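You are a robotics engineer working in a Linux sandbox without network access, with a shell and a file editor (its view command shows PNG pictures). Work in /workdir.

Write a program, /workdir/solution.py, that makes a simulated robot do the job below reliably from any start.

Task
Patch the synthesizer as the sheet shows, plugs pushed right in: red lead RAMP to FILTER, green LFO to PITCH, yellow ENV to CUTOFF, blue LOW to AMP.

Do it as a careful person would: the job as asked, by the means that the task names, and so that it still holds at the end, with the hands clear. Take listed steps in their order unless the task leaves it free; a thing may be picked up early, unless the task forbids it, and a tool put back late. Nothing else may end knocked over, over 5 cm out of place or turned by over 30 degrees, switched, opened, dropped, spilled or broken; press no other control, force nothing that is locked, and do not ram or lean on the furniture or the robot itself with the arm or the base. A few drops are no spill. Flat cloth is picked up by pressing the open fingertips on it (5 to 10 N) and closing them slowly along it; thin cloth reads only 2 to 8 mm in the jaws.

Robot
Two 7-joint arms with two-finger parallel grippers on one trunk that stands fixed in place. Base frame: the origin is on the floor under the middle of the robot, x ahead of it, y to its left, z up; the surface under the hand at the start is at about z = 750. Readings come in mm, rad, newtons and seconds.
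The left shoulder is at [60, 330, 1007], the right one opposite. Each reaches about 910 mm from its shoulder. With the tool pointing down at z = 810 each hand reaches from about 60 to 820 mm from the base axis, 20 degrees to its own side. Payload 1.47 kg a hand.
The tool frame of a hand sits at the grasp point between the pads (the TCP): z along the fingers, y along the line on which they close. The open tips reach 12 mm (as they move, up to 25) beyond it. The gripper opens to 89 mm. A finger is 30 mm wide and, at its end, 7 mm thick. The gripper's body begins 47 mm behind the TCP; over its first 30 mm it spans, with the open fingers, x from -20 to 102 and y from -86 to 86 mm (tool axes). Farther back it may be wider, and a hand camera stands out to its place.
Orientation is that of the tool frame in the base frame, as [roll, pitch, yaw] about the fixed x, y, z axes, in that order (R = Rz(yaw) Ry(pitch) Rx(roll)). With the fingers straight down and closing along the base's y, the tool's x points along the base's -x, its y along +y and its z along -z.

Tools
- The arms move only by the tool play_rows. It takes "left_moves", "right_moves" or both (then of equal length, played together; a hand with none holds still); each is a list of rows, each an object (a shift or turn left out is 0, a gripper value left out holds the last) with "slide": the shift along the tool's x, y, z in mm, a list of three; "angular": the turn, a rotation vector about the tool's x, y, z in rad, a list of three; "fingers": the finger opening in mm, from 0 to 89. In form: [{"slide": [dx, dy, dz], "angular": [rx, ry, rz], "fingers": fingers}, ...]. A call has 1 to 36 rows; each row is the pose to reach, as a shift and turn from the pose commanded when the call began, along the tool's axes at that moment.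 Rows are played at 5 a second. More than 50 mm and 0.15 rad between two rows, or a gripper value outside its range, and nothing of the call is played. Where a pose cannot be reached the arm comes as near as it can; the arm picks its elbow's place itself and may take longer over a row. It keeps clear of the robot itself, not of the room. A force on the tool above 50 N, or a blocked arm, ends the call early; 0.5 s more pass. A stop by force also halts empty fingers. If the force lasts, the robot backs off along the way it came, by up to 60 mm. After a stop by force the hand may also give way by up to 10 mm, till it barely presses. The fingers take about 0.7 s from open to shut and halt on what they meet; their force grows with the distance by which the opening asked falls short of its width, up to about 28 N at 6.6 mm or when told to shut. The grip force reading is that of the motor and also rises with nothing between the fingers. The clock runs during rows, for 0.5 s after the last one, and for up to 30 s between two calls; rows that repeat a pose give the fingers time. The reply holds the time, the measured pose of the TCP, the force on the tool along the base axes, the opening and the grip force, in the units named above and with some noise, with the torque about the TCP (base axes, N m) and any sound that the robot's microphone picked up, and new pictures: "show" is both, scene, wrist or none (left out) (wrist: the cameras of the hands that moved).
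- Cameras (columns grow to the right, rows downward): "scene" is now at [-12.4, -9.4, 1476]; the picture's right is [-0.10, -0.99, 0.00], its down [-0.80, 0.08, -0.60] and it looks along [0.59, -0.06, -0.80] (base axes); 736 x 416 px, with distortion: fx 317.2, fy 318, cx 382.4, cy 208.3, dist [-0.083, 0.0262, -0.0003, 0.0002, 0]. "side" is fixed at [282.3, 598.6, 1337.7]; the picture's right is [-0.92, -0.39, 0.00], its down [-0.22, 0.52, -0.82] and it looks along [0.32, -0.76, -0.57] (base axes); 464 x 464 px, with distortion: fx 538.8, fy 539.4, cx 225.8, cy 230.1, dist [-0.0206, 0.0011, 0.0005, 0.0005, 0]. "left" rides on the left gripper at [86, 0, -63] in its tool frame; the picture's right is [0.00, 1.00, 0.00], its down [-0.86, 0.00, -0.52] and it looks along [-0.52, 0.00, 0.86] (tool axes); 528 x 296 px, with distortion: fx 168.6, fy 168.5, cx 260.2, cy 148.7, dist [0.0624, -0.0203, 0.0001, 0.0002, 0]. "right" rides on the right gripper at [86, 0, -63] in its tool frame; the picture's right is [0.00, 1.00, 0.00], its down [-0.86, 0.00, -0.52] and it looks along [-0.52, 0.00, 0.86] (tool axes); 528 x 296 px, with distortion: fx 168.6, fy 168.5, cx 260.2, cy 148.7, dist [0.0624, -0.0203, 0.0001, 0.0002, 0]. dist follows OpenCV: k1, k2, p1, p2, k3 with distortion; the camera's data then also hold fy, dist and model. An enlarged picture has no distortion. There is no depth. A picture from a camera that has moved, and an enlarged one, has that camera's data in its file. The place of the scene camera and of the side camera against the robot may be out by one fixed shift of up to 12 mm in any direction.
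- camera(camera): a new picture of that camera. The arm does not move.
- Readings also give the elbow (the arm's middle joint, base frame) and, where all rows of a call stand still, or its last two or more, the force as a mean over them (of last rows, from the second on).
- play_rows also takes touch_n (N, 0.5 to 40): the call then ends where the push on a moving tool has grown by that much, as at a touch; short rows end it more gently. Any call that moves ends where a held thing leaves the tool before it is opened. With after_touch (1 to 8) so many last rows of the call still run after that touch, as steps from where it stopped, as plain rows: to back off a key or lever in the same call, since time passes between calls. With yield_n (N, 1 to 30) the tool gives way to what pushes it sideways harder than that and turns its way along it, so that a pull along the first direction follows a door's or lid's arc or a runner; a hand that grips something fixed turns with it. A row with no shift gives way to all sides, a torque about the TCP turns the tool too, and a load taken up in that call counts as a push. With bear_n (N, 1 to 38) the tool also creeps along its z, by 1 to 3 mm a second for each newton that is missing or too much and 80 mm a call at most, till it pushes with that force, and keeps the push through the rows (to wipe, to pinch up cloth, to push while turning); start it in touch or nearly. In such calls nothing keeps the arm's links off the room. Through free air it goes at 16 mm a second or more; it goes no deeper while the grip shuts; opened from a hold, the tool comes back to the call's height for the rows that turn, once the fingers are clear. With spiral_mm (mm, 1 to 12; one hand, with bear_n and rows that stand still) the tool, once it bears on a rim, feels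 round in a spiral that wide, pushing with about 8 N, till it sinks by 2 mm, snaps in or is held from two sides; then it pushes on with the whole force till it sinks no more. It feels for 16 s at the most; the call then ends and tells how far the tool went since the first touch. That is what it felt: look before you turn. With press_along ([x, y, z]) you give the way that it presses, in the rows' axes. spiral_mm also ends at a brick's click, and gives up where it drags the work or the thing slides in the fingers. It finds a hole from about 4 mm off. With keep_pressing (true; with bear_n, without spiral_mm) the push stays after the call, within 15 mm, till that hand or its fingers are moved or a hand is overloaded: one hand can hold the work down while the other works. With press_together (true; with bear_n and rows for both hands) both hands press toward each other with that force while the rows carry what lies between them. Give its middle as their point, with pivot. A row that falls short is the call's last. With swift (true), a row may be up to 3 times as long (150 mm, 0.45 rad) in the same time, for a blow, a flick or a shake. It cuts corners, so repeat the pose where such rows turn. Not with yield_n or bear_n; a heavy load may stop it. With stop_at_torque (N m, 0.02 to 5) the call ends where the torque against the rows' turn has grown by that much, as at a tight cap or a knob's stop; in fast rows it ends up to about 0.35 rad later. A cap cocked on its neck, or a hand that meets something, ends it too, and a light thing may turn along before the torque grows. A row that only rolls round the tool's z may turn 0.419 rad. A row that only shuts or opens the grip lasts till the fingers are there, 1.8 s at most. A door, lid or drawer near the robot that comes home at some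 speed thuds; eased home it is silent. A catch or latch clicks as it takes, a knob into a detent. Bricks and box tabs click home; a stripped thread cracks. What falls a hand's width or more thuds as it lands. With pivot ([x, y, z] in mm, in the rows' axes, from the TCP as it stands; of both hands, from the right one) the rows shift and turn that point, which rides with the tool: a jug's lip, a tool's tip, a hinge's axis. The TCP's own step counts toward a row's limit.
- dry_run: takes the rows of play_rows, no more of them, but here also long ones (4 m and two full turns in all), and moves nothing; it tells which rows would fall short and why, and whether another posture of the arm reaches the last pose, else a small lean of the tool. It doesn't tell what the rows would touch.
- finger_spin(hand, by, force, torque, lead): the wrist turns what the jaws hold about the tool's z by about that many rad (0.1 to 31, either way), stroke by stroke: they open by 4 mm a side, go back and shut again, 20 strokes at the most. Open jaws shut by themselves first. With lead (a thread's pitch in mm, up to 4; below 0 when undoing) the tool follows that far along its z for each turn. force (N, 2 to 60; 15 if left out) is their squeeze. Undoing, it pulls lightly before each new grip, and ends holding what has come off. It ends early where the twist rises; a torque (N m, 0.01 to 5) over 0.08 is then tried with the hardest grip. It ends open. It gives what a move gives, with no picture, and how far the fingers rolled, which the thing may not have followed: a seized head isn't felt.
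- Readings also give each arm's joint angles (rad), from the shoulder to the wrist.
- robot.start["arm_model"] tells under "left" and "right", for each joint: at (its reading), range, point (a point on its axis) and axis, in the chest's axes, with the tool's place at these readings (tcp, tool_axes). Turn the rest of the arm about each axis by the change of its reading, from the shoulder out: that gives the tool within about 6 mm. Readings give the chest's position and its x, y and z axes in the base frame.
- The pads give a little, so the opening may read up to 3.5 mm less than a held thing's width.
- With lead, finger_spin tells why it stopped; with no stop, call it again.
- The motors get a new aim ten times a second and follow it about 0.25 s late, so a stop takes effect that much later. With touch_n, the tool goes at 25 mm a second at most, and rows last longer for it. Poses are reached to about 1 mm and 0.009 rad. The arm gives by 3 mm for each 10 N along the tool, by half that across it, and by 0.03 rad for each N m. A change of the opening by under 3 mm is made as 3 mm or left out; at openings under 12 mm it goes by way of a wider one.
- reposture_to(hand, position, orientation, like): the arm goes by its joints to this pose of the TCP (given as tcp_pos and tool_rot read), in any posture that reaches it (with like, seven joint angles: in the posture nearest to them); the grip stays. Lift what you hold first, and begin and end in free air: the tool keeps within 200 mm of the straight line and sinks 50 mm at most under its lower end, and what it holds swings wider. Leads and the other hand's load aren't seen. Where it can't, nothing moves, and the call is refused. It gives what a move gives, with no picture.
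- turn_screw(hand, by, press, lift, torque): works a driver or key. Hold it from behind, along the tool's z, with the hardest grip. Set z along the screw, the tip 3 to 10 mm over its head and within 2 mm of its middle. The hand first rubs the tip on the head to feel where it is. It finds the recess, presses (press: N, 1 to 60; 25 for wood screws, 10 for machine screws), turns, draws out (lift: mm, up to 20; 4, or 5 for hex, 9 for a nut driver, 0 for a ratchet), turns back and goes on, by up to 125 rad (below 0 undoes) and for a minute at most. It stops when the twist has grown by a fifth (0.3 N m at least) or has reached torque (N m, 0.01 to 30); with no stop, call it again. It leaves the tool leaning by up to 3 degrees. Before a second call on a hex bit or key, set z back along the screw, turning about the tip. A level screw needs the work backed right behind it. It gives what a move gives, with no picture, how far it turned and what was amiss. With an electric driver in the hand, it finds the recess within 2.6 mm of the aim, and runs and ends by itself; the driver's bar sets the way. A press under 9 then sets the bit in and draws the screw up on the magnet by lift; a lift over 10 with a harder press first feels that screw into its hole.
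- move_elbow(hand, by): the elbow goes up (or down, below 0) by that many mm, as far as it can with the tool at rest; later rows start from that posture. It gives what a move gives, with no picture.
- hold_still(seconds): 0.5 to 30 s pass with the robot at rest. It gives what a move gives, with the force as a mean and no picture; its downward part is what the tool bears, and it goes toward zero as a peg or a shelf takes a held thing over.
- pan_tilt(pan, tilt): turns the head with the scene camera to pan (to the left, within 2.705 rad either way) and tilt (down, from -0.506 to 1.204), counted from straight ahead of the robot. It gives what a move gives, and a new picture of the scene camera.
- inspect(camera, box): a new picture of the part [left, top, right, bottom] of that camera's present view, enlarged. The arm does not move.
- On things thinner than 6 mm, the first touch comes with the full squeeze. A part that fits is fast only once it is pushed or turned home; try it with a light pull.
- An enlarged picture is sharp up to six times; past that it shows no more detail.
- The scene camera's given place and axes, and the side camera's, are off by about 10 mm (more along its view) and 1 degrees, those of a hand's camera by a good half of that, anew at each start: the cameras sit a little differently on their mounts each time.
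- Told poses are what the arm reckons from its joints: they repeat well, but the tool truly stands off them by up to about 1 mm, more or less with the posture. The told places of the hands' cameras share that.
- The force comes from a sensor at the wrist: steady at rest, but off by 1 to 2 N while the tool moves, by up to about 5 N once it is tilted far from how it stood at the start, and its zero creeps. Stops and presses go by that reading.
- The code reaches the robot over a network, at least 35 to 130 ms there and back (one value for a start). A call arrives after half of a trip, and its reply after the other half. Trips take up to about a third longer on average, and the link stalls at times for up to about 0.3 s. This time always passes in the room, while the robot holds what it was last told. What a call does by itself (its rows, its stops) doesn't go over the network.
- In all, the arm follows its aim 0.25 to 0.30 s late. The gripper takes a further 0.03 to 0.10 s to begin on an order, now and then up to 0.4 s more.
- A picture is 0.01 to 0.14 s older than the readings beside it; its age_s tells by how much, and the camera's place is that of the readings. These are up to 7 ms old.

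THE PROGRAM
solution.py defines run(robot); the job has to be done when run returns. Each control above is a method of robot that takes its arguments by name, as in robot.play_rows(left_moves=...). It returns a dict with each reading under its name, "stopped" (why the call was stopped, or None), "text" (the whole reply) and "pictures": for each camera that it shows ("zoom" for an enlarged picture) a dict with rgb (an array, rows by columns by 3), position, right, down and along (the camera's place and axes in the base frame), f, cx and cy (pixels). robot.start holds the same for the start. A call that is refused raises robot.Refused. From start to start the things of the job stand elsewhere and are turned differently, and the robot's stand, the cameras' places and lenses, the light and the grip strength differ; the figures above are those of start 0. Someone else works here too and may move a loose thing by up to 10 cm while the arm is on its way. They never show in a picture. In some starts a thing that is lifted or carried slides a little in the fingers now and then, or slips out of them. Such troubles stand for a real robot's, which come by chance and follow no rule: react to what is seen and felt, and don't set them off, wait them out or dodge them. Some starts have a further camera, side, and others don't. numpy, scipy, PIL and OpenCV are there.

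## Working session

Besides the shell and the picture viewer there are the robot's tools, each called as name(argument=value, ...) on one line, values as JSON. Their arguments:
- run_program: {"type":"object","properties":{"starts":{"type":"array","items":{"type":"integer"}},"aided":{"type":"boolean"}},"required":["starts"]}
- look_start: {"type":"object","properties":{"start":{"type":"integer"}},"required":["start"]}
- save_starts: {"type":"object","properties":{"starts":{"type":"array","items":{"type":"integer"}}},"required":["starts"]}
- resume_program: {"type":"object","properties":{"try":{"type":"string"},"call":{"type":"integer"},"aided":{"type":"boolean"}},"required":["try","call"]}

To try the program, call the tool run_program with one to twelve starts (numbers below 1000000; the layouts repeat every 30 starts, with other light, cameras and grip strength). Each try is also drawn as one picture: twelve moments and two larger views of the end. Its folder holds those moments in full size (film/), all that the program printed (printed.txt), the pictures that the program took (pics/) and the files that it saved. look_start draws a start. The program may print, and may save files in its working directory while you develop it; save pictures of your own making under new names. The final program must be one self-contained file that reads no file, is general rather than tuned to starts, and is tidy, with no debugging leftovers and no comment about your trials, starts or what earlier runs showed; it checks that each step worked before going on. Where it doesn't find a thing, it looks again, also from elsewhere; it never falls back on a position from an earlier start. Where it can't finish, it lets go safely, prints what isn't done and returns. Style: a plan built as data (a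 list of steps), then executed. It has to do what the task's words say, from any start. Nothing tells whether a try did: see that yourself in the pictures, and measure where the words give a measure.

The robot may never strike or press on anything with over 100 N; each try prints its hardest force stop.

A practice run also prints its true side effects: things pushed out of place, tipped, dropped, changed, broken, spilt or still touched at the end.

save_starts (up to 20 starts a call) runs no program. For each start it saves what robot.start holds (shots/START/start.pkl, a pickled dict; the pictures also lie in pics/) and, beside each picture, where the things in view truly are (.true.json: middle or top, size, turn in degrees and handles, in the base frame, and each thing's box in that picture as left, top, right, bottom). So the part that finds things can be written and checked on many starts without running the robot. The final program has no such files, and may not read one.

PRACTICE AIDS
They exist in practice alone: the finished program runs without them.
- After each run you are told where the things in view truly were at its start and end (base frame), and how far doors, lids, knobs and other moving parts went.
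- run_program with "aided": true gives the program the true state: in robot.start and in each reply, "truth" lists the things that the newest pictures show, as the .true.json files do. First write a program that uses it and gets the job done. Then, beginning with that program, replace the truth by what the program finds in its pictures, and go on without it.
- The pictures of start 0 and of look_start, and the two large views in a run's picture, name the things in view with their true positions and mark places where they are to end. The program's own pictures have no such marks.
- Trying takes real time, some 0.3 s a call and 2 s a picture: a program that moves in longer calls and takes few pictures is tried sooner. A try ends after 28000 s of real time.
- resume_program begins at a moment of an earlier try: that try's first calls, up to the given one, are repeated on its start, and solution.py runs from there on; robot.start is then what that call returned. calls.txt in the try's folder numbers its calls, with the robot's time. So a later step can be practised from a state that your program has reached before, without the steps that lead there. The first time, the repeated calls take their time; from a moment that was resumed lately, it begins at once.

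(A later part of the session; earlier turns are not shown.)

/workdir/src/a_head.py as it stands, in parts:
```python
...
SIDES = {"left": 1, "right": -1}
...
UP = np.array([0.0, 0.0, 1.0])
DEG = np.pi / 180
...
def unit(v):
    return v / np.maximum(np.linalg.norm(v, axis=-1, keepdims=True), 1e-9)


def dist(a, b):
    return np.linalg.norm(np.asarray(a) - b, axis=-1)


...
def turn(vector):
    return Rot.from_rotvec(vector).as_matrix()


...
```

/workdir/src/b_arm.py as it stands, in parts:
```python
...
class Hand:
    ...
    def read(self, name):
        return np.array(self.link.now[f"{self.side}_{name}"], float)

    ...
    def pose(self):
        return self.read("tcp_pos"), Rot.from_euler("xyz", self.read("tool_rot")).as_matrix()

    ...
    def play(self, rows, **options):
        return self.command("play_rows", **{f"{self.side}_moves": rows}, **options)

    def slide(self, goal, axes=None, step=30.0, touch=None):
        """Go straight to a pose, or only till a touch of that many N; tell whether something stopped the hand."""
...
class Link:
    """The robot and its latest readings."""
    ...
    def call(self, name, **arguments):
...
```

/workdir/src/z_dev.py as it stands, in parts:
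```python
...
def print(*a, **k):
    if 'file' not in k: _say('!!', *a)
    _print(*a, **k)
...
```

resume_program(try="014_start5", call=63, aided=true)

```text
start 5: the program ran to its end; ended at 203 s after 27 calls; force stops 0; side effects: red patch b is still touched; picture: runs/016_start5/film.png
truly, at the start (base frame, mm): red patch lead middle [623.0, 289.0, 753.0]; red plug middle [494.0, 317.0, 757.0], turned 87.0 degrees; red plug middle [492.0, 275.0, 757.0], turned 87.0 degrees; green patch lead middle [610.0, 141.0, 753.0]; green plug middle [481.0, 117.0, 757.0], turned 110.0 degrees; green plug middle [495.0, 78.0, 757.0], turned 110.0 degrees; yellow patch lead middle [631.0, -130.0, 753.0]; yellow plug middle [502.0, -97.0, 757.0], turned 94.0 degrees; yellow plug middle [504.0, -139.0, 757.0], turned 94.0 degrees; blue patch lead middle [736.0, -340.0, 753.0]; blue plug middle [627.0, -267.0, 757.0], turned 66.0 degrees; blue plug middle [610.0, -305.0, 757.0], turned 66.0 degrees; synthesizer level knob middle [716.0, -71.0, 814.0], turned to 135.0 degrees (shut 0.0, open 270.0); patch synthesizer middle [672.0, 19.0, 779.0], turned -97.0 degrees; synthesizer tune knob middle [738.0, 95.0, 814.0], turned to 135.0 degrees (shut 0.0, open 270.0); synthesizer decay knob middle [724.0, -16.0, 814.0], turned to 135.0 degrees (shut 0.0, open 270.0)
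truly, at the end (base frame, mm): red patch lead middle [758.0, 147.0, 815.0]; red plug middle [648.0, 250.0, 757.0], turned 54.0 degrees; red plug middle [689.0, 111.0, 846.0], turned 106.0 degrees; green patch lead middle [610.0, 141.0, 753.0]; green plug middle [481.0, 117.0, 757.0], turned 110.0 degrees; green plug middle [495.0, 78.0, 757.0], turned 110.0 degrees; yellow patch lead middle [631.0, -130.0, 753.0]; yellow plug middle [502.0, -97.0, 757.0], turned 93.0 degrees; yellow plug middle [504.0, -139.0, 757.0], turned 94.0 degrees; blue patch lead middle [736.0, -340.0, 753.0]; blue plug middle [627.0, -267.0, 757.0], turned 66.0 degrees; blue plug middle [610.0, -305.0, 757.0], turned 66.0 degrees; synthesizer tune knob middle [738.0, 96.0, 814.0], turned to 135.0 degrees (shut 0.0, open 270.0); synthesizer speed knob middle [730.0, 40.0, 814.0], turned to 135.0 degrees (shut 0.0, open 270.0); patch synthesizer middle [671.0, 19.0, 779.0], turned -97.0 degrees; synthesizer decay knob middle [723.0, -16.0, 814.0], turned to 135.0 degrees (shut 0.0, open 270.0)
truly, parts that move: synthesizer level knob turns from 0 (shut) to 270 (open) degrees: 135 at the start, 135 to 135 on the way, 135 at the end; synthesizer tune knob turns from 0 (shut) to 270 (open) degrees: 135 at the start, 135 to 135 on the way, 135 at the end; synthesizer decay knob turns from 0 (shut) to 270 (open) degrees: 135 at the start, 135 to 135 on the way, 135 at the end; synthesizer speed knob turns from 0 (shut) to 270 (open) degrees: 135 at the start, 135 to 135 on the way, 135 at the end
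start (8, array([-17.7,  -0.4,  22.9]))
(0, 0, 3, 8) [ 3.6 -0.1 22.8] 6.3 it sank and bears again, or is held from [-1.8 -2.5  7.2] (7, array([-17.5,   0. ,  23.2]))
(0, 0, 2, 8) [-5.3 -1.6 28.9] 17.4  [-1.4 -4.4  8.5] (7, array([-16.5,  -0.6,  23.7]))
(8, 2, 3, 8) [ 4.3  0.9 22.7] 5.8 it sank and bears again, or is held from [-2.1 -3.5  6.2] (9, array([-17.3,   0.1,  23.5]))
(0, -3, 4, 12) [ 3.1  1.2 21.2] 7.4 it sank and bears again, or is held from [-1.8 -3.2  6.4] (7, array([-15.8,   0.3,  23.6]))
(12, 0, 3, 12) [ 4.9  2.8 27.5] 17.3  [-2.2 -5.4  6. ] (9, array([-16.2,   0. ,  23.1]))
end (8, array([-16.4,   0.8,  24.1]))
```

```bash
cd /workdir && cat > tmp/x_peck.py <<'E'

def run(robot):
    link=Link(robot)
    side=[s for s in SIDES if robot.start[s+'_opening']<20][0]
    class H(Hand):
        def __init__(s): s.link,s.side,s.held=link,side,None
    h=H(); pos,rot=h.pose; seat=pos-110*UP; f=unit(rot[:,2]*[1,1,0]); g=np.cross(UP,f); B=np.array([f,g,UP])
    def tilt():
        r=link.call('camera',camera=side); ts=[t for t in r['truth'] if 'plug' in t['name']]; t=min(ts,key=lambda t:dist(t['centre'],h.pose[0])); return t['tilt'],((t['centre']-h.pose[0])@h.pose[1]).round(1)
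    def st(*a): print(*a,(B@(h.pose[0]-seat)).round(1),round(link.now['time']),(link.last['stopped'] or '')[25:60],link.last.get('heard') or '',(B@(h.read('wrist_force')-F0)).round(1),tilt())
    F0=h.read('wrist_force'); R0=rot; S0=seat; C=pos+rot@[0,0,22]-110*UP
    for extra in (0,12,-4,0):
        R=turn(R0[:,1]*extra*DEG); rot=R@rot; seat=C+R@(seat-C)
        h.slide(seat+45*UP,rot); st('== extra',extra)
        for a in (0,9,-9):
            top=seat+35*UP+a*f
            h.slide(top,rot); h.slide(top-14*UP,rot,step=0.8,touch=3.0)
            h.play([{}]*3,bear_n=4,spiral_mm=7,press_along=(-UP@rot).tolist()); st(' spiral',a)
            if h.pose[0][2]-seat[2]<26.5: break
            h.slide(h.pose[0]*[1,1,0]+UP*top[2],rot,step=4.)
        else: continue
        off=(h.pose[0]-seat)@f
        h.slide(h.pose[0]-0.8*off*f,rot,step=1.); st(' straight')
        h.play([{}]*3,bear_n=25,spiral_mm=1,press_along=(-UP@rot).tolist()); st(' push')
        h.slide(h.pose[0]+40*UP,rot,step=2.,touch=20); st(' out')
E
cat src/a_head.py src/b_arm.py tmp/x_peck.py > solution.py
```

```text
(no output)
```

resume_program(try="014_start5", call=63, aided=true)

```text
start 5: the program ran to its end; ended at 342 s after 63 calls; force stops 0; side effects: red patch b is still touched; picture: runs/017_start5/film.png
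truly, at the start (base frame, mm): red patch lead middle [623.0, 289.0, 753.0]; red plug middle [494.0, 317.0, 757.0], turned 87.0 degrees; red plug middle [492.0, 275.0, 757.0], turned 87.0 degrees; green patch lead middle [610.0, 141.0, 753.0]; green plug middle [481.0, 117.0, 757.0], turned 110.0 degrees; green plug middle [495.0, 78.0, 757.0], turned 110.0 degrees; yellow patch lead middle [631.0, -130.0, 753.0]; yellow plug middle [502.0, -97.0, 757.0], turned 94.0 degrees; yellow plug middle [504.0, -139.0, 757.0], turned 94.0 degrees; blue patch lead middle [736.0, -340.0, 753.0]; blue plug middle [627.0, -267.0, 757.0], turned 66.0 degrees; blue plug middle [610.0, -305.0, 757.0], turned 66.0 degrees; synthesizer level knob middle [716.0, -71.0, 814.0], turned to 135.0 degrees (shut 0.0, open 270.0); patch synthesizer middle [672.0, 19.0, 779.0], turned -97.0 degrees; synthesizer tune knob middle [738.0, 95.0, 814.0], turned to 135.0 degrees (shut 0.0, open 270.0); synthesizer decay knob middle [724.0, -16.0, 814.0], turned to 135.0 degrees (shut 0.0, open 270.0)
truly, at the end (base frame, mm): red patch lead middle [776.0, 142.0, 784.0]; red plug middle [660.0, 231.0, 757.0], turned 66.0 degrees; red plug middle [659.0, 101.0, 853.0], turned 96.0 degrees; green patch lead middle [610.0, 141.0, 753.0]; green plug middle [481.0, 117.0, 757.0], turned 110.0 degrees; green plug middle [495.0, 78.0, 757.0], turned 110.0 degrees; yellow patch lead middle [631.0, -130.0, 753.0]; yellow plug middle [501.0, -97.0, 757.0], turned 93.0 degrees; yellow plug middle [504.0, -139.0, 757.0], turned 94.0 degrees; blue patch lead middle [736.0, -340.0, 753.0]; blue plug middle [627.0, -267.0, 757.0], turned 66.0 degrees; blue plug middle [610.0, -305.0, 757.0], turned 66.0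 degrees; synthesizer tune knob middle [744.0, 106.0, 814.0], turned to 135.0 degrees (shut 0.0, open 270.0); synthesizer speed knob middle [736.0, 51.0, 814.0], turned to 135.0 degrees (shut 0.0, open 270.0); patch synthesizer middle [676.0, 31.0, 779.0], turned -99.0 degrees; synthesizer decay knob middle [727.0, -5.0, 814.0], turned to 135.0 degrees (shut 0.0, open 270.0)
truly, parts that move: synthesizer level knob turns from 0 (shut) to 270 (open) degrees: 135 at the start, 135 to 135 on the way, 135 at the end; synthesizer tune knob turns from 0 (shut) to 270 (open) degrees: 135 at the start, 135 to 135 on the way, 135 at the end; synthesizer decay knob turns from 0 (shut) to 270 (open) degrees: 135 at the start, 135 to 135 on the way, 135 at the end; synthesizer speed knob turns from 0 (shut) to 270 (open) degrees: 135 at the start, 135 to 135 on the way, 135 at the end
== extra 0 [-0.1  0.4 44.9] 122   [ 0.3 -0.3  0. ] (8, array([-17.6,   0. ,  23. ]))
 spiral 0 [ 4.9  1.9 23.5] 133 nd): it sank and bears again, or is  [ 0.3 -0.5  2.1] (8, array([-18.5,   0.5,  22.9]))
 straight [ 3.6  1.4 23.8] 135   [ 4.9 -2.5 -0.4] (7, array([-17.8,   0.5,  23. ]))
 push [ 3.1  0.6 21.5] 152   [-2.8 -0.6  7.5] (6, array([-18.4,  -0.1,  23.6]))
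 out [ 3.5  2.8 56.5] 158   [-0.2 -0.5 -0.5] (6, array([-17.8,  -0.3,  24. ]))
== extra 12 [-0.1  0.  44.4] 159   [-0.2  0.   0.2] (7, array([-18.2,   0.1,  24.1]))
 spiral 0 [-5.5  4.8 30.4] 181   [-1.9 -0.2  3.8] (7, array([-18.1,   0.3,  24.1]))
 spiral 9 [ 0.5 -0.6 30.1] 203   [ 0.4 -1.9  4. ] (7, array([-18.1,  -0.2,  24.3]))
 spiral -9 [-5.9  0.7 22.2] 222 nd): it sank and bears again, or is  [0.3 0.3 1.3] (4, array([-18.4,   0.6,  23.4]))
 straight [-4.8  0.5 21.7] 224   [-5.1  1.3  3.7] (3, array([-18.2,   0. ,  23.1]))
 push [-2.8  2.   4.8] 228 nd): it sank and bears again, or is  [-11.2   4.   15.9] (1, array([-16.9,  -0.1,  21.9]))
 out [-6.2  0.2 35.5] 234   [ -0.6  -3.2 -18.2] (6, array([-18.8,  -1.4,  22.8]))
== extra -4 [ 0.5  0.6 46.7] 235   [ -1.1  -3.  -16.8] (7, array([-27.3,  -2. ,  21.2]))
 spiral 0 [-1.6  4.8 39.5] 256   [ 0.  -2.   4.2] (19, array([-28.6,   0.7,  13. ]))
 spiral 9 [ 8.9  4.9 22.8] 277   [-1.   0.3  3.5] (50, array([-21.7,   0.4,   4.2]))
 straight [ 2.9  5.5 22.9] 280   [ 1.6 -0.1  3.2] (50, array([-21.8,   0.3,   4.1]))
 push [13.   5.3 -7. ] 284 nd): it sank and bears again, or is  [-0.3  0.5  3. ] (87, array([-10.1,   0.7,  -0.5]))
 out [13.2  5.4 34.2] 290   [-0.1  0.1 -0.2] (83, array([-10.2,   0. ,  -0.3]))
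== extra 0 [ 0.3 -0.8 44.7] 292   [ 0.3 -0.   0.3] (83, array([-10.7,   0.2,  -0.4]))
 spiral 0 [-6.1 -4.3 -4.5] 317   [-2.1  0.9  5.5] (83, array([-10.5,  -0.1,  -0.3]))
 straight [-2.  -3.5 -3.2] 319   [-5.5  3.1  8.5] (83, array([-9.8,  0.2, -0.4]))
 push [-1.9 -2.8 -2.6] 336   [0.7 0.7 7.3] (82, array([-10.4,  -0.1,  -0.5]))
 out [-3.6 -3.1 33.6] 342   [ 0.2  0.3 -0.2] (82, array([-10.6,   0.4,  -0.9]))
```

```bash
cd /workdir; ls; wc -l src/*; cat src/a_head.py src/b_arm.py
```

```text
__pycache__
dev
pics
runs
shots
solution.py
src
start0
tmp
  169 src/a_head.py
  257 src/b_arm.py
   84 src/c_view.py
  159 src/d_panel.py
  138 src/e_plugs.py
   99 src/f_bench.py
  533 src/g_job.py
   42 src/t_survey.py
   79 src/z_dev.py
 1560 total
"""Patch the synthesizer: each plug is taken across its barrel, turned upright and pushed into its jack.

Lengths are in mm, angles in rad, forces in N. The panel frame has its origin in the LFO jack,
x away from the player, y to the player's left and z up.
"""
from collections import Counter, namedtuple
from functools import lru_cache
from itertools import product

import cv2
import numpy as np
from scipy.ndimage import map_coordinates
from scipy.optimize import least_squares
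from scipy.spatial.transform import Rotation as Rot

PATCH = [("red", "RAMP", "FILTER"), ("green", "LFO", "PITCH"), ("yellow", "ENV", "CUTOFF"), ("blue", "LOW", "AMP")]

# The synthesizer and its leads.
ROWS = [("RAMP", "PULSE", "LFO", "ENV", "LOW"), ("PITCH", "FILTER", "GATE", "CUTOFF", "AMP")]
JACKS = {name: np.array([-47.0 * i, 90.0 - 45.0 * j, 0.0]) for i, row in enumerate(ROWS) for j, name in enumerate(row)}
TABLE_Z, CASE_HEIGHT = 750.0, 56.0
CASE_FRONT, CASE_BACK, CASE_SIDE, CHEEK_Y = -84.0, 86.0, 129.0, 124.0
PIN, BARREL, BOOT, RADIUS, CORD = 30.0, 29.5, 13.5, 7.0, 380.0

SIDES = {"left": 1, "right": -1}
GENTLE = 4.0  # the force that counts as a touch
UP = np.array([0.0, 0.0, 1.0])
DEG = np.pi / 180

Box = namedtuple("Box", "centre axes half")
Plug = namedtuple("Plug", "shoulder tail")  # where the pin meets the barrel, and the unit vector toward the cord


class Trouble(Exception):
    """A step did not go as planned; it may be tried again after a fresh look."""


class Refusal(Trouble):
    """The robot did not take a call, and nothing moved."""


# ---------------------------------------------------------------- geometry

def unit(v):
    return v / np.maximum(np.linalg.norm(v, axis=-1, keepdims=True), 1e-9)


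def dist(a, b):
    return np.linalg.norm(np.asarray(a) - b, axis=-1)


def wrap(angle):
    return (angle + np.pi) % (2 * np.pi) - np.pi


def heading(azimuth, slope=0.0):
    return np.array([np.cos(azimuth) * np.cos(slope), np.sin(azimuth) * np.cos(slope), np.sin(slope)])


def azimuth_of(v):
    return np.arctan2(v[1], v[0])


def turn(vector):
    return Rot.from_rotvec(vector).as_matrix()


def turn_between(a, b):
    """The rotation vector that takes the axes a to the axes b."""
    return Rot.from_matrix(b @ a.T).as_rotvec()


def tool_axes(azimuth, tilt):
    """Fingers swung from straight down toward the azimuth by tilt, with the camera ahead of or above them."""
    x, z = heading(azimuth, tilt), heading(azimuth, tilt - np.pi / 2)
    return np.stack([x, np.cross(z, x), z], 1)


def box_between(low, high, origin=np.zeros(3), axes=np.eye(3)):
    low, high = np.array(low, float), np.array(high, float)
    return Box(origin + axes @ (low + high) / 2, axes, (high - low) / 2)


def rod(a, b, radius):
    along = unit(b - a)
    across = unit(np.cross(along, UP if abs(along[2]) < 0.9 else [0.0, 1.0, 0.0]))
    return Box((a + b) / 2, np.stack([along, across, np.cross(along, across)], 1),
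               np.array([dist(a, b) / 2, radius, radius]))


def gaps(points, boxes):
    """For each point a lower bound of its distance to the boxes; below zero inside of one."""
    points = np.asarray(points, np.float32)
    flat = points.reshape(-1, 3).T
    gap = np.full(flat.shape[1], 1e3, np.float32)
    for centre, axes, half in boxes:
        local = np.abs(axes.T.astype(np.float32) @ flat - (centre @ axes).astype(np.float32)[:, None])
        gap = np.minimum(gap, (local - half.astype(np.float32)[:, None]).max(0))
    return gap.reshape(points.shape[:-1])


def skin(near, far, step):
    """Points on the solid between two rectangles, each given as (x0, x1, y0, y1, z)."""
    near, far = np.array(near, float), np.array(far, float)
    size = np.maximum(near[[1, 3]] - near[[0, 2]], far[[1, 3]] - far[[0, 2]])
    counts = np.ceil(np.append(size, np.abs(far - near).max()) / step).astype(int) + 1
    grid = np.array(list(product(*(np.linspace(0, 1, n) for n in counts))))
    u, v, w = grid[((grid == 0) | (grid == 1)).any(1)].T
    x0, x1, y0, y1, z = near[:, None] + (far - near)[:, None] * w
    return np.stack([x0 + (x1 - x0) * u, y0 + (y1 - y0) * v, z], 1)


PAD_HALF, PAD_END = 16.0, 24.5
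PALM = np.vstack([skin((-22, 22, -51, 51, -47), (-38, 38, -51, 51, -160), 17),
                  skin((-57, -33, -17, 17, -80), (-57, -33, -17, 17, -121), 14),
                  skin((85, 95, -14, 14, -64), (70, 108, -14, 14, -86), 14),
                  skin((70, 108, -14, 14, -86), (30, 75, -14, 14, -122), 14)])


@lru_cache(maxsize=None)
def hull(opening):
    """Points on the hand, in the tool frame, for openings of up to 40."""
    y = opening / 2
    finger = np.vstack([skin((-PAD_HALF, PAD_HALF, y, y + 7, PAD_END), (-PAD_HALF, PAD_HALF, y, y + 12, 17), 8),
                        skin((-PAD_HALF, PAD_HALF, y, y + 12, 17), (-PAD_HALF, PAD_HALF, y, y + 14, -22), 13),
                        skin((-12, 12, y, y + 14, -22), (-12, 12, y + 30, y + 52, -42), 12),
                        skin((-12, 12, y + 30, y + 52, -42), (-12, 12, y + 30, y + 52, -54), 12)])
    return np.vstack([finger, finger * [1, -1, 1], PALM])


def placed(points, pos, rot):
    """Points of the tool frame in the base frame, for one pose or many."""
    return np.asarray(pos)[..., None, :] + points @ np.swapaxes(rot, -1, -2)


def plug_in_hand(lean, depth, start):
    """A plug between the pads, in the tool frame.

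    Its tail is turned by lean from the camera's side toward the wrist. The pads begin at start
    behind its shoulder and reach past its axis by depth.
    """
    tail = np.array([np.cos(lean), 0.0, -np.sin(lean)])
    past = np.sign(np.cos(lean)) * np.array([np.sin(lean), 0.0, np.cos(lean)])
    corners = np.array([[-PAD_HALF, 0.0, PAD_END], [PAD_HALF, 0.0, PAD_END]])
    return Plug(((corners @ tail).min() - start) * tail + ((corners @ past).max() - depth) * past, tail)


def middle(plug):
    return plug.shoulder + plug.tail * BARREL / 2


def spine(plug, lengths):
    """Points on a plug's axis, at these distances behind its shoulder."""
    return plug.shoulder + np.outer(lengths, plug.tail)


def underside(plug):
    """The height of a lying plug's lowest point."""
    return (spine(plug, (-PIN, 0, BARREL))[:, 2] - (3.0, RADIUS, RADIUS)).min()


def pose_for(held, plug, across):
    """The tool pose that puts a plug held as `held` onto `plug`, with the tool's y toward `across`."""
    def frame(tail, y):
        y = unit(y - tail * (y @ tail))
        return np.stack([tail, y, np.cross(tail, y)], 1)
    rot = frame(plug.tail, across) @ frame(held.tail, np.array([0.0, 1.0, 0.0])).T
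    return plug.shoulder - rot @ held.shoulder, rot


# ---------------------------------------------------------------- arms

class Arm:
    """Kinematics of one arm, for many postures at once."""

    SEEDS = np.array([[-1.3, -0.4, -1.0, 0.9, -2.9, 0.4, -2.9], [1.3, 1.0, 1.0, 2.5, 2.9, 1.8, 2.9]])
    STRAIGHT_ELBOW, LINK_RADIUS = 2.72, np.repeat([65.0, 62.0, 46.0], 5)

    def __init__(self, start, side):
        model = start["arm_model"][side]
        axes, origin = np.array(start["chest axes"]).T, np.array(start["chest position"])
        self.at = np.array(model["at"])
        self.low, self.high = np.array(model["range"]).T
        self.high[3] = min(self.high[3], self.STRAIGHT_ELBOW + 0.1)
        self.point = np.array(model["point"]) @ axes.T + origin
        self.axis = unit(np.array(model["axis"]) @ axes.T)
        self.tcp = axes @ model["tcp"] + origin
        self.tool = Rot.from_matrix(axes @ np.array(model["tool_axes"]).T).as_matrix()
        self.random = np.random.default_rng(0)

    def forward(self, q):
        """The tool's position and axes, and each joint's point and axis."""
        q = np.atleast_2d(q) - self.at
        rot, shift = np.tile(np.eye(3), (len(q), 1, 1)), np.zeros((len(q), 3))
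        points, axes = np.empty((len(q), 7, 3)), np.empty((len(q), 7, 3))
        for i, (point, axis) in enumerate(zip(self.point, self.axis)):
            points[:, i], axes[:, i] = rot @ point + shift, rot @ axis
            k, a = np.cross(np.eye(3), axis), q[:, i, None, None]
            rot = rot @ (np.eye(3) + np.sin(a) * k + (1 - np.cos(a)) * (k @ k))
            shift = points[:, i] - rot @ point
        return rot @ self.tcp + shift, rot @ self.tool, points, axes

    def links(self, points):
        """Centres of the balls, of LINK_RADIUS, that cover the arm."""
        chain, t = points[:, [1, 3, 4, 6], None], np.linspace(0, 1, 5)[:, None]
        return (chain[:, :-1] * (1 - t) + chain[:, 1:] * t).reshape(len(points), -1, 3)

    def solve(self, pos, rot, seeds, rounds):
        """Damped least squares from each seed, shunning the joint limits; also tells which ones arrived."""
        q, low, high = np.array(seeds, float), self.low + 0.12, self.high - 0.12
        for k in range(rounds + 1):
            p, r, points, axes = self.forward(q)
            error = np.hstack([(pos - p) / 300, Rot.from_matrix(rot @ r.transpose(0, 2, 1)).as_rotvec()])
            if k == rounds:
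                return q, np.abs(error).max(1) < 3e-3
            jac = np.concatenate([np.cross(axes, p[:, None] - points) / 300, axes], 2)
            push = 0.3 * (np.maximum(low + 0.35 - q, 0) - np.maximum(q - high + 0.35, 0)) * (k < rounds - 4)
            rest = error - np.einsum("nij,ni->nj", jac, push)
            gram = jac.transpose(0, 2, 1) @ jac + 1e-4 * np.eye(6)
            step = push + (jac @ np.linalg.solve(gram, rest[..., None]))[..., 0]
            q = np.clip(q + step / np.maximum(1, np.abs(step).max(1, keepdims=True) / 0.4), low, high)

    def strain(self, q):
        """A cost for joints near their limits, a swung-out elbow and a wrist bent the wrong way."""
        room = np.minimum(q - self.low, self.high - q)
        return (4 * np.maximum(0.4 - room, 0).sum(-1) + 0.5 * np.abs(q[..., 2]) ** 2
                + 4 * np.maximum(0.35 - q[..., 5], 0))

    def postures(self, chains, now, tries):
        """Postures along chains of poses, from `now` and random seeds: the chain's index and its postures."""
        pos = np.array([[p for p, _ in chain] for chain in chains])
        rot = np.array([[r for _, r in chain] for chain in chains])
        index = np.repeat(np.arange(len(chains)), tries + 1)
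        q = self.random.uniform(*self.SEEDS, (len(index), 7))
        q[::tries + 1] = now
        q, ok = self.solve(pos[index, -1], rot[index, -1], q, 28)
        index, path = index[ok], q[ok, None]
        for k in range(pos.shape[1] - 2, -1, -1):
            if not len(index):
                return index, np.empty((0, pos.shape[1], 7))
            q, ok = self.solve(pos[index, k], rot[index, k], path[:, 0], 12)
            ok &= np.abs(q - path[:, 0]).max(1) < 0.5 + dist(pos[index, k], pos[index, k + 1]) / 250
            index, path = index[ok], np.concatenate([q[:, None], path], 1)[ok]
        return index, path


class Hand:
    """One hand of the robot: its readings and its moves. `held` is the plug in it, in the tool frame."""

    COARSE = hull(40)[::3]

    def __init__(self, link, side):
        self.link, self.side, self.sign = link, side, SIDES[side]
        self.arm = Arm(link.robot.start, side)
        self.camera = Camera(link, side, link.robot.start["pictures"][side], self)
        self.held = None

    def read(self, name):
        return np.array(self.link.now[f"{self.side}_{name}"], float)

    @property
    def pose(self):
        return self.read("tcp_pos"), Rot.from_euler("xyz", self.read("tool_rot")).as_matrix()

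    @property
    def joints(self):
        return self.read("joint angles")

    @property
    def plug(self):
        pos, rot = self.pose
        return Plug(pos + rot @ self.held.shoulder, rot @ self.held.tail)

    def take(self, plug):
        """Note that this plug is held; the pads keep it in the plane between them."""
        pos, rot = self.pose
        tail = unit(plug.tail @ rot * [1, 0, 1])
        self.held = Plug((middle(plug) - pos) @ rot * [1, 0, 1] - tail * BARREL / 2, tail)

    def boxes(self):
        """The room that this arm takes up."""
        pos, rot, points, _ = self.arm.forward(self.joints)
        chain = points[0, [1, 3, 4, 6]]
        return [rod(a, b, 55.0) for a, b in zip(chain, chain[1:])] + [
            box_between((-45, -65, -160), (105, 65, 25), pos[0], rot[0])]

    def command(self, name, **arguments):
        """Make a call that moves this hand; tell whether it was stopped."""
        reply = self.link.call(name, **arguments)
        self.link.moved = True
        if self.held is not None and self.read("opening") < 2 * RADIUS - 4.5:
            self.held = None
            raise Trouble(f"the plug slipped out of the {self.side} hand")
        return bool(reply["stopped"])

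    def play(self, rows, **options):
        return self.command("play_rows", **{f"{self.side}_moves": rows}, **options)

    def slide(self, goal, axes=None, step=30.0, touch=None):
        """Go straight to a pose, or only till a touch of that many N; tell whether something stopped the hand."""
        pos, rot = self.pose
        shift, swing = (goal - pos) @ rot, np.zeros(3) if axes is None else turn_between(rot, axes) @ rot
        count = int(max(min(np.linalg.norm(shift) / step, 34), np.linalg.norm(swing) / 0.1)) + 1
        rows = [{"slide": (shift * k / count).tolist(), "angular": (swing * k / count).tolist()}
                for k in range(1, count + 1)]
        return self.play(rows + rows[-1:], **({"touch_n": touch} if touch else {}))

    def shift(self, by, **options):
        return self.slide(self.pose[0] + by, **options)

    def feel_to(self, goal, axes=None, touch=GENTLE):
        """Go straight to a pose through what should be free air."""
        if self.slide(goal, axes, step=12.0, touch=touch):
            raise Trouble(f"the {self.side} hand met something on its way")
        if dist(self.pose[0], goal) > 6:
            raise Trouble(f"the {self.side} hand fell short of its goal")

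    def grip(self, opening):
        if opening:
            self.held = None
        self.play([{"fingers": opening}] * 4)
        return float(self.read("opening"))

    def swing(self, q):
        """Go by the joints to a posture."""
        pos, rot, _, _ = self.arm.forward(q)
        stopped = self.command("reposture_to", hand=self.side, position=pos[0].tolist(), like=q.tolist(),
                               orientation=Rot.from_matrix(rot[0]).as_euler("xyz").tolist())
        if stopped or dist(self.pose[0], pos[0]) > 15:
            raise Trouble(f"the {self.side} arm was stopped on its way")

    def room(self, q, boxes, points=None):
        """How far arm and hand stay from the boxes, for postures in an array of any shape."""
        pos, rot, joints, _ = self.arm.forward(q.reshape(-1, 7))
        gap = (gaps(self.arm.links(joints), boxes) - self.arm.LINK_RADIUS).min(1)
        if points is not None:
            gap = np.minimum(gap, gaps(placed(points, pos, rot), boxes).min(1))
        return gap.reshape(q.shape[:-1])

    def line_cost(self, a, b, boxes, extra):
        """The cost of straight joint moves from postures a to postures b; 100 and more where they hit something.

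        extra(positions, axes) adds a cost for poses of the tool on the way.
        """
        a, b = np.broadcast_arrays(np.atleast_2d(a), np.atleast_2d(b))
        t = np.linspace(0, 1, 12)[1:, None]
        q = a[:, None] * (1 - t) + b[:, None] * t
        points = self.COARSE if self.held is None else np.vstack([self.COARSE, spine(self.held, (-PIN, 0))])
        gap = self.room(q, boxes, points).min(1)
        cost = 0.5 * np.linalg.norm(b - a, axis=1) + np.maximum(35 - gap, 0) / 10 + 100 * (gap < 5)
        if extra is not None:
            pos, rot, _, _ = self.arm.forward(q.reshape(-1, 7))
            cost += extra(pos, rot).reshape(q.shape[:2]).max(1)
        return cost

    def route(self, goals, costs, boxes, extra):
        """The best of the goal postures, and the way there: straight, or by one posture in between."""
        now = self.joints
        near = np.argsort(costs + 0.5 * np.linalg.norm(goals - now, axis=1))[:60]
        total = costs[near] + self.line_cost(now, goals[near], boxes, extra)
        best, way = near[total.argmin()], []
        if total.min() > costs[near[0]] + 0.5 * np.linalg.norm(goals[near[0]] - now) + 1:
            random = self.arm.random
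            pick = random.choice(np.append(near[:8], best), 240)
            via = now + (goals[pick] - now) * random.uniform(0.2, 0.8, (240, 1)) + random.normal(0, 0.3, (240, 7))
            via = np.clip(via, self.arm.low + 0.15, self.arm.high - 0.15)
            around = (costs[pick] + self.line_cost(now, via, boxes, extra)
                      + self.line_cost(via, goals[pick], boxes, extra) + 0.3)
            if around.min() < total.min():
                best, way, total = pick[around.argmin()], [via[around.argmin()]], around
        if total.min() >= 100:
            raise Trouble(f"the {self.side} arm has no free way to its goal")
        return best, way + [goals[best]]

    def reach(self, chains, boxes, tries=10):
        """Postures that follow chains of poses with the arm in the clear: chain index, postures and cost."""
        index, path = self.arm.postures(chains, self.joints, tries) if len(chains) else ([], [])
        if not len(index):
            return np.empty(0, int), np.empty((0, 1, 7)), np.empty(0)
        gap = self.room(path, boxes).min(1)
        cost = self.arm.strain(path).max(1) + np.maximum(30 - gap, 0) / 15
        clear = (gap > 0) & (self.room(path[:, 0], boxes, self.COARSE) > 10)
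        return index[clear], path[clear], cost[clear]

    def efforts(self, chains, boxes):
        """The cost of each chain of poses in its best posture; infinite where there is none."""
        index, _, cost = self.reach(chains, boxes)
        best = np.full(len(chains), np.inf)
        np.minimum.at(best, index, cost)
        return best

    def travel(self, chains, costs, boxes, extra=None, tries=16):
        """Go to the first pose of the best chain of poses, and give that chain's index."""
        index, path, cost = self.reach(chains, boxes, tries)
        if not len(index):
            raise Trouble(f"the {self.side} hand cannot reach its goal")
        cost = cost + np.asarray(costs, float)[index]
        for parts in (1, 2, 3, 3, 3):
            best, way = self.route(path[:, 0], cost, boxes, extra)
            try:
                for q in way:
                    for part in np.linspace(self.joints, q, parts + 1)[1:]:
                        self.swing(part)
            except Refusal:
                cost[np.abs(path[:, 0] - way[-1]).max(1) < 0.3] += parts - 1
            else:
                self.play([{}])
                return index[best]
        raise Trouble(f"the {self.side} arm was refused every way to its goal")


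class Link:
    """The robot and its latest readings."""

    def __init__(self, robot):
        self.robot, self.now, self.last, self.moved = robot, dict(robot.start), {}, True

    def call(self, name, **arguments):
        try:
            reply = getattr(self.robot, name)(**arguments)
        except self.robot.Refused as refusal:
            raise Refusal(f"{name} was refused: {refusal}") from None
        self.last = reply
        self.now.update(reply)
        return reply
```

```bash
cd /workdir; cat src/c_view.py src/d_panel.py
```

```text
# ---------------------------------------------------------------- cameras

def camera_frame(picture):
    axes = np.array([picture["right"], picture["down"], picture["along"]], float).T
    return np.array(picture["position"], float), Rot.from_matrix(axes).as_matrix()


class View:
    """An enlarged picture, free of distortion, with the camera that took it."""

    def __init__(self, camera, picture):
        self.camera, self.rgb = camera, np.asarray(picture["rgb"])
        self.told = camera_frame(picture)
        self.f, self.middle = picture["f"], np.array([picture["cx"], picture["cy"]], float)
        self.size = np.array(self.rgb.shape[1::-1])

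    def frame(self, fix=None):
        """The camera's place and axes, with the error of its mounting taken out."""
        fix = self.camera.fix if fix is None else fix
        pos, axes = self.told
        return pos + axes @ fix[:3], axes @ turn(fix[3:])

    def project(self, points, fix=None):
        pos, axes = self.frame(fix)
        local = (points - pos) @ axes
        return self.middle + self.f * local[..., :2] / np.maximum(local[..., 2:], 1.0)

    def scale(self, points):
        """Pixels for each mm at these points."""
        pos, axes = self.frame()
        return self.f / np.maximum((points - pos) @ axes[:, 2], 1.0)

    def on_level(self, pixels, z):
        """Where the rays through these pixels meet the height z."""
        pos, axes = self.frame()
        flat = (np.asarray(pixels, float) - self.middle) / self.f
        rays = np.concatenate([flat, np.ones_like(flat[..., :1])], -1) @ axes.T
        return pos + rays * ((z - pos[2]) / np.minimum(rays[..., 2:], -1e-3))

    def shows(self, pixels, margin=0):
        return ((pixels >= margin) & (pixels <= self.size - 1 - margin)).all(-1)

    def sample(self, image, points):
        """The image's values at a grid of points; zero outside of it."""
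        return cv2.remap(image, self.project(points).astype(np.float32), None, cv2.INTER_LINEAR)


class Camera:
    """The scene camera or a hand's camera; `fix` is the error of its mounting, as a shift and a turn."""

    def __init__(self, link, name, picture, hand=None):
        self.link, self.name, self.hand, self.lens = link, name, hand, picture
        self.fix = np.zeros(6)
        self.doubt = np.array([10.0, 10.0, 30.0, DEG, DEG, DEG]) * (0.6 if hand else 1.0)
        pos, axes = camera_frame(picture)
        tcp, rot = hand.pose if hand else (np.zeros(3), np.eye(3))
        self.mount = rot.T @ (pos - tcp), rot.T @ axes

    def look(self, points=None):
        """A picture enlarged onto these points, or of all that the camera sees."""
        size = np.array(self.lens["rgb"].shape[1::-1], float)
        low, high = np.zeros(2), size
        if points is not None:
            tcp, rot = self.hand.pose if self.hand else (np.zeros(3), np.eye(3))
            local = (points - tcp - rot @ self.mount[0]) @ rot @ self.mount[1]
            flat = np.clip(local[:, :2] / np.maximum(local[:, 2:], 1.0), -1.6, 1.6)
            k1, k2 = self.lens.get("dist", (0, 0))[:2]
            r2 = (flat ** 2).sum(1, keepdims=True)
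            pixels = flat * (1 + k1 * r2 + k2 * r2 ** 2) * self.lens["f"] + [self.lens["cx"], self.lens["cy"]]
            span = size * np.clip((np.ptp(pixels, axis=0) / size).max(), 1 / 6, 1)
            low = np.clip((pixels.min(0) + pixels.max(0) - span) / 2, 0, size - span)
            high = low + span
        box = [int(round(v)) for v in (*low, *high)]
        return View(self, self.link.call("inspect", camera=self.name, box=box)["pictures"]["zoom"])

    def aim(self, target, distance, rot):
        """The tool pose with these axes from which a hand's camera looks straight at the target."""
        return target - rot @ (self.mount[0] + distance * self.mount[1][:, 2]), rot


def around(point, x, y=None, z=0.0):
    return point + np.array(list(product((-x, x), (-(y or x), y or x), (-z, z))))


# ---------------------------------------------------------------- finding the synthesizer

def panel_grid(x0, x1, y0, y1, step):
    x, y = np.meshgrid(np.arange(x0, x1 + step / 2, step), np.arange(y0, y1 + step / 2, step), indexing="ij")
    return np.stack([x, y, np.zeros_like(x)], -1)


def blurred(image, sigma):
    return cv2.GaussianBlur(image, (0, 0), max(float(sigma), 0.3))


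def peak(scores):
    """The highest score and its place, to a fraction of a cell; None for the place if it lies on the border."""
    i, j = np.unravel_index(scores.argmax(), scores.shape)
    if not (0 < i < scores.shape[0] - 1 and 0 < j < scores.shape[1] - 1):
        return scores[i, j], None
    lines = scores[i - 1:i + 2, j], scores[i, j - 1:j + 2]
    return scores[i, j], np.array([i, j]) + [(a - c) / min(2 * (a - 2 * b + c), -1e-9) for a, b, c in lines]


class Panel:
    """Where the synthesizer stands: pose is (x, y, yaw) and z the height of its panel.

    Until the cameras are calibrated the panel may look too large or small; a pose then has a scale as well.
    """

    STEP, FACE, TOLERANCE = 0.5, (-80.0, 26.0, -118.0, 118.0), 2.5
    GRID = panel_grid(*FACE, STEP)

    def __init__(self):
        self.pose, self.z, self.calibrated = None, TABLE_Z + CASE_HEIGHT, False
        x, y = self.GRID[..., 0], self.GRID[..., 1]
        face = np.zeros(x.shape, np.float32)
        for jack in JACKS.values():
            ring = np.hypot(x - jack[0], y - jack[1])
            face[(ring > 3.8) & (ring < 9.2)] = 0.6
            face[(abs(x + 20) < 6.5) & (abs(y - jack[1]) < 21)] = 0.8
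            face[(abs(x + 67) < 4) & (abs(y - jack[1]) < 17)] = 0.4
        self.face = blurred(face, 1.5)
        self.marks = [(jack, np.array([11.5, 11.5])) for jack in JACKS.values()]

    @property
    def yaw(self):
        return self.pose[2]

    @property
    def table(self):
        return self.z - CASE_HEIGHT

    def to_base(self, points, pose=None):
        x, y, yaw, scale = (*(self.pose if pose is None else pose), 1.0)[:4]
        return scale * np.asarray(points, float) @ turn(UP * yaw).T + [x, y, self.z]

    def to_panel(self, points):
        return (points - self.to_base(np.zeros(3))) @ turn(UP * self.yaw)

    def box(self, low, high):
        return box_between(low, high, self.to_base(np.zeros(3)), turn(UP * self.yaw))

    def outline(self, margin=0.0):
        return self.to_base(around(np.array([-25.0, 0.0, 0.0]), 65 + margin, 130 + margin))

    def shades(self, view, place, blur):
        """The view's brightness, smoothed over blur mm; strong colours count as dark."""
        return blurred(np.sqrt(view.rgb.min(2).astype(np.float32) + 4), blur * view.scale(place))

    def search(self, view, guess, reach, swing):
        """The pose, within reach and swing of the guess, at which the view looks most like the panel."""
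        step, (x0, x1, y0, y1) = 2.0, self.FACE
        image = self.shades(view, self.to_base(np.zeros(3), guess), 1.2)
        pattern = blurred(self.face, 2.4)[::4, ::4]
        pattern = pattern - blurred(pattern, 5)
        grid, best = panel_grid(x0 - reach, x1 + reach, y0 - reach, y1 + reach, step), (0.0, None)
        yaws = guess[2] + np.linspace(-swing, swing, 2 * int(swing / (2.5 * DEG)) + 1)
        for rest in product(yaws) if self.calibrated else product(yaws, (0.86, 0.93, 1.0, 1.07, 1.15)):
            pose = (*guess[:2], *rest)
            flat = view.sample(image, self.to_base(grid, pose))
            flat = flat - blurred(flat, 5)
            flat = flat / (np.sqrt(blurred(flat ** 2, 8)) + 0.3)
            score, cell = peak(cv2.matchTemplate(flat, pattern, cv2.TM_CCORR) / np.abs(pattern).sum())
            if cell is not None and score > best[0]:
                best = score, np.array([*self.to_base([*(cell * step - reach), 0], pose)[:2], *rest])
        return best

    def match(self, view, pose, marks, slack):
        """Those of the marks that the view shows near their places for this pose, and their pixels."""
        image = self.shades(view, self.to_base(np.zeros(3), pose), 0.4)
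        points, pixels = [], []
        for mark, half in marks:
            (i, j), (di, dj) = ((mark[:2] - self.FACE[::2]) / self.STEP).astype(int), (half / self.STEP).astype(int)
            x, y = half + slack
            grid = self.to_base(panel_grid(-x, x, -y, y, self.STEP) + mark, pose)
            if not view.shows(view.project(grid[[0, 0, -1, -1], [0, -1, 0, -1]])).all():
                continue
            pattern = self.face[i - di:i + di + 1, j - dj:j + dj + 1]
            score, cell = peak(cv2.matchTemplate(view.sample(image, grid), pattern, cv2.TM_CCOEFF_NORMED))
            if cell is not None and score > 0.68:
                points.append(mark)
                pixels.append(view.project(self.to_base(mark + [*(cell * self.STEP - slack), 0], pose)))
        return np.array(points), np.array(pixels)

    def sight(self, view, guess, reach=130.0, swing=30 * DEG):
        """The panel in one view: its pose, the marks seen and their pixels; None if it is not there."""
        _, pose = self.search(view, guess, reach, swing)
        for slack in (7.0, 3.0):
            if pose is None:
                return None
            points, pixels = self.match(view, pose, self.marks, slack)
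            if len(points) < 4:
                return None
            seen = view.on_level(pixels, self.z)
            pose = least_squares(lambda p: (self.to_base(points, p) - seen)[:, :2].ravel(), pose,
                                 loss="cauchy", x_scale="jac").x
        good = dist(self.to_base(points, pose), seen) < 4
        if good.sum() < 4 or np.ptp(points[good, 1]) < 40:
            return None
        return pose[:3], points[good], pixels[good]

    def see_jack(self, view, jack):
        """Where a near view shows a jack; None if there is none about where it should be."""
        _, pixels = self.match(view, self.pose, [(JACKS[jack], np.array([10.0, 10.0]))], 6.0)
        return view.on_level(pixels[0], self.z) if len(pixels) else None

    def calibrate(self, sightings):
        """Fit the cameras' mountings and the panel's place to several views; give the misfit left."""
        cameras = list(dict.fromkeys(view.camera for view, _, _ in sightings))
        doubt = np.concatenate([camera.doubt for camera in cameras])

        def misfit(x):
            fixes = dict(zip(cameras, (x[4:] * doubt).reshape(-1, 6)))
            errors = []
            for view, points, pixels in sightings:
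                places = self.to_base(points, x[:3]) + UP * x[3]
                errors.append((view.project(places, fixes[view.camera]) - pixels) / view.scale(places)[:, None])
            return np.concatenate(errors).ravel()

        start = np.concatenate([self.pose[:3], [0.0], np.concatenate([camera.fix for camera in cameras]) / doubt])
        x = least_squares(lambda x: np.concatenate([misfit(x) / 0.6, x[3:4] / 1.5, x[4:]]), start,
                          loss="soft_l1", f_scale=2.0, x_scale="jac").x
        error = float(np.percentile(np.abs(misfit(x)), 95))
        if error <= self.TOLERANCE:
            self.pose, self.z, self.calibrated = x[:3], self.z + x[3], True
            for camera, fix in zip(cameras, (x[4:] * doubt).reshape(-1, 6)):
                camera.fix = fix
        return error

    def learn(self, sightings):
        """Take the panel's real look, lettering included, from the calibrated views."""
        faces = []
        for view, _, _ in sightings:
            grid = self.to_base(self.GRID)
            face = view.sample(self.shades(view, grid[0, 0], 0.4), grid)
            shown = view.shows(view.project(grid))
            faces.append(np.where(shown, (face - face[shown].mean()) / face[shown].std(), np.nan))
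        self.face = np.nan_to_num(np.nanmedian(faces, 0)).astype(np.float32)
        self.marks += [(np.array([x, JACKS[name][1], 0.0]), np.array([9.0, 18.0]))
                       for x in (-20.0, -67.0) for name in ROWS[0]]
```

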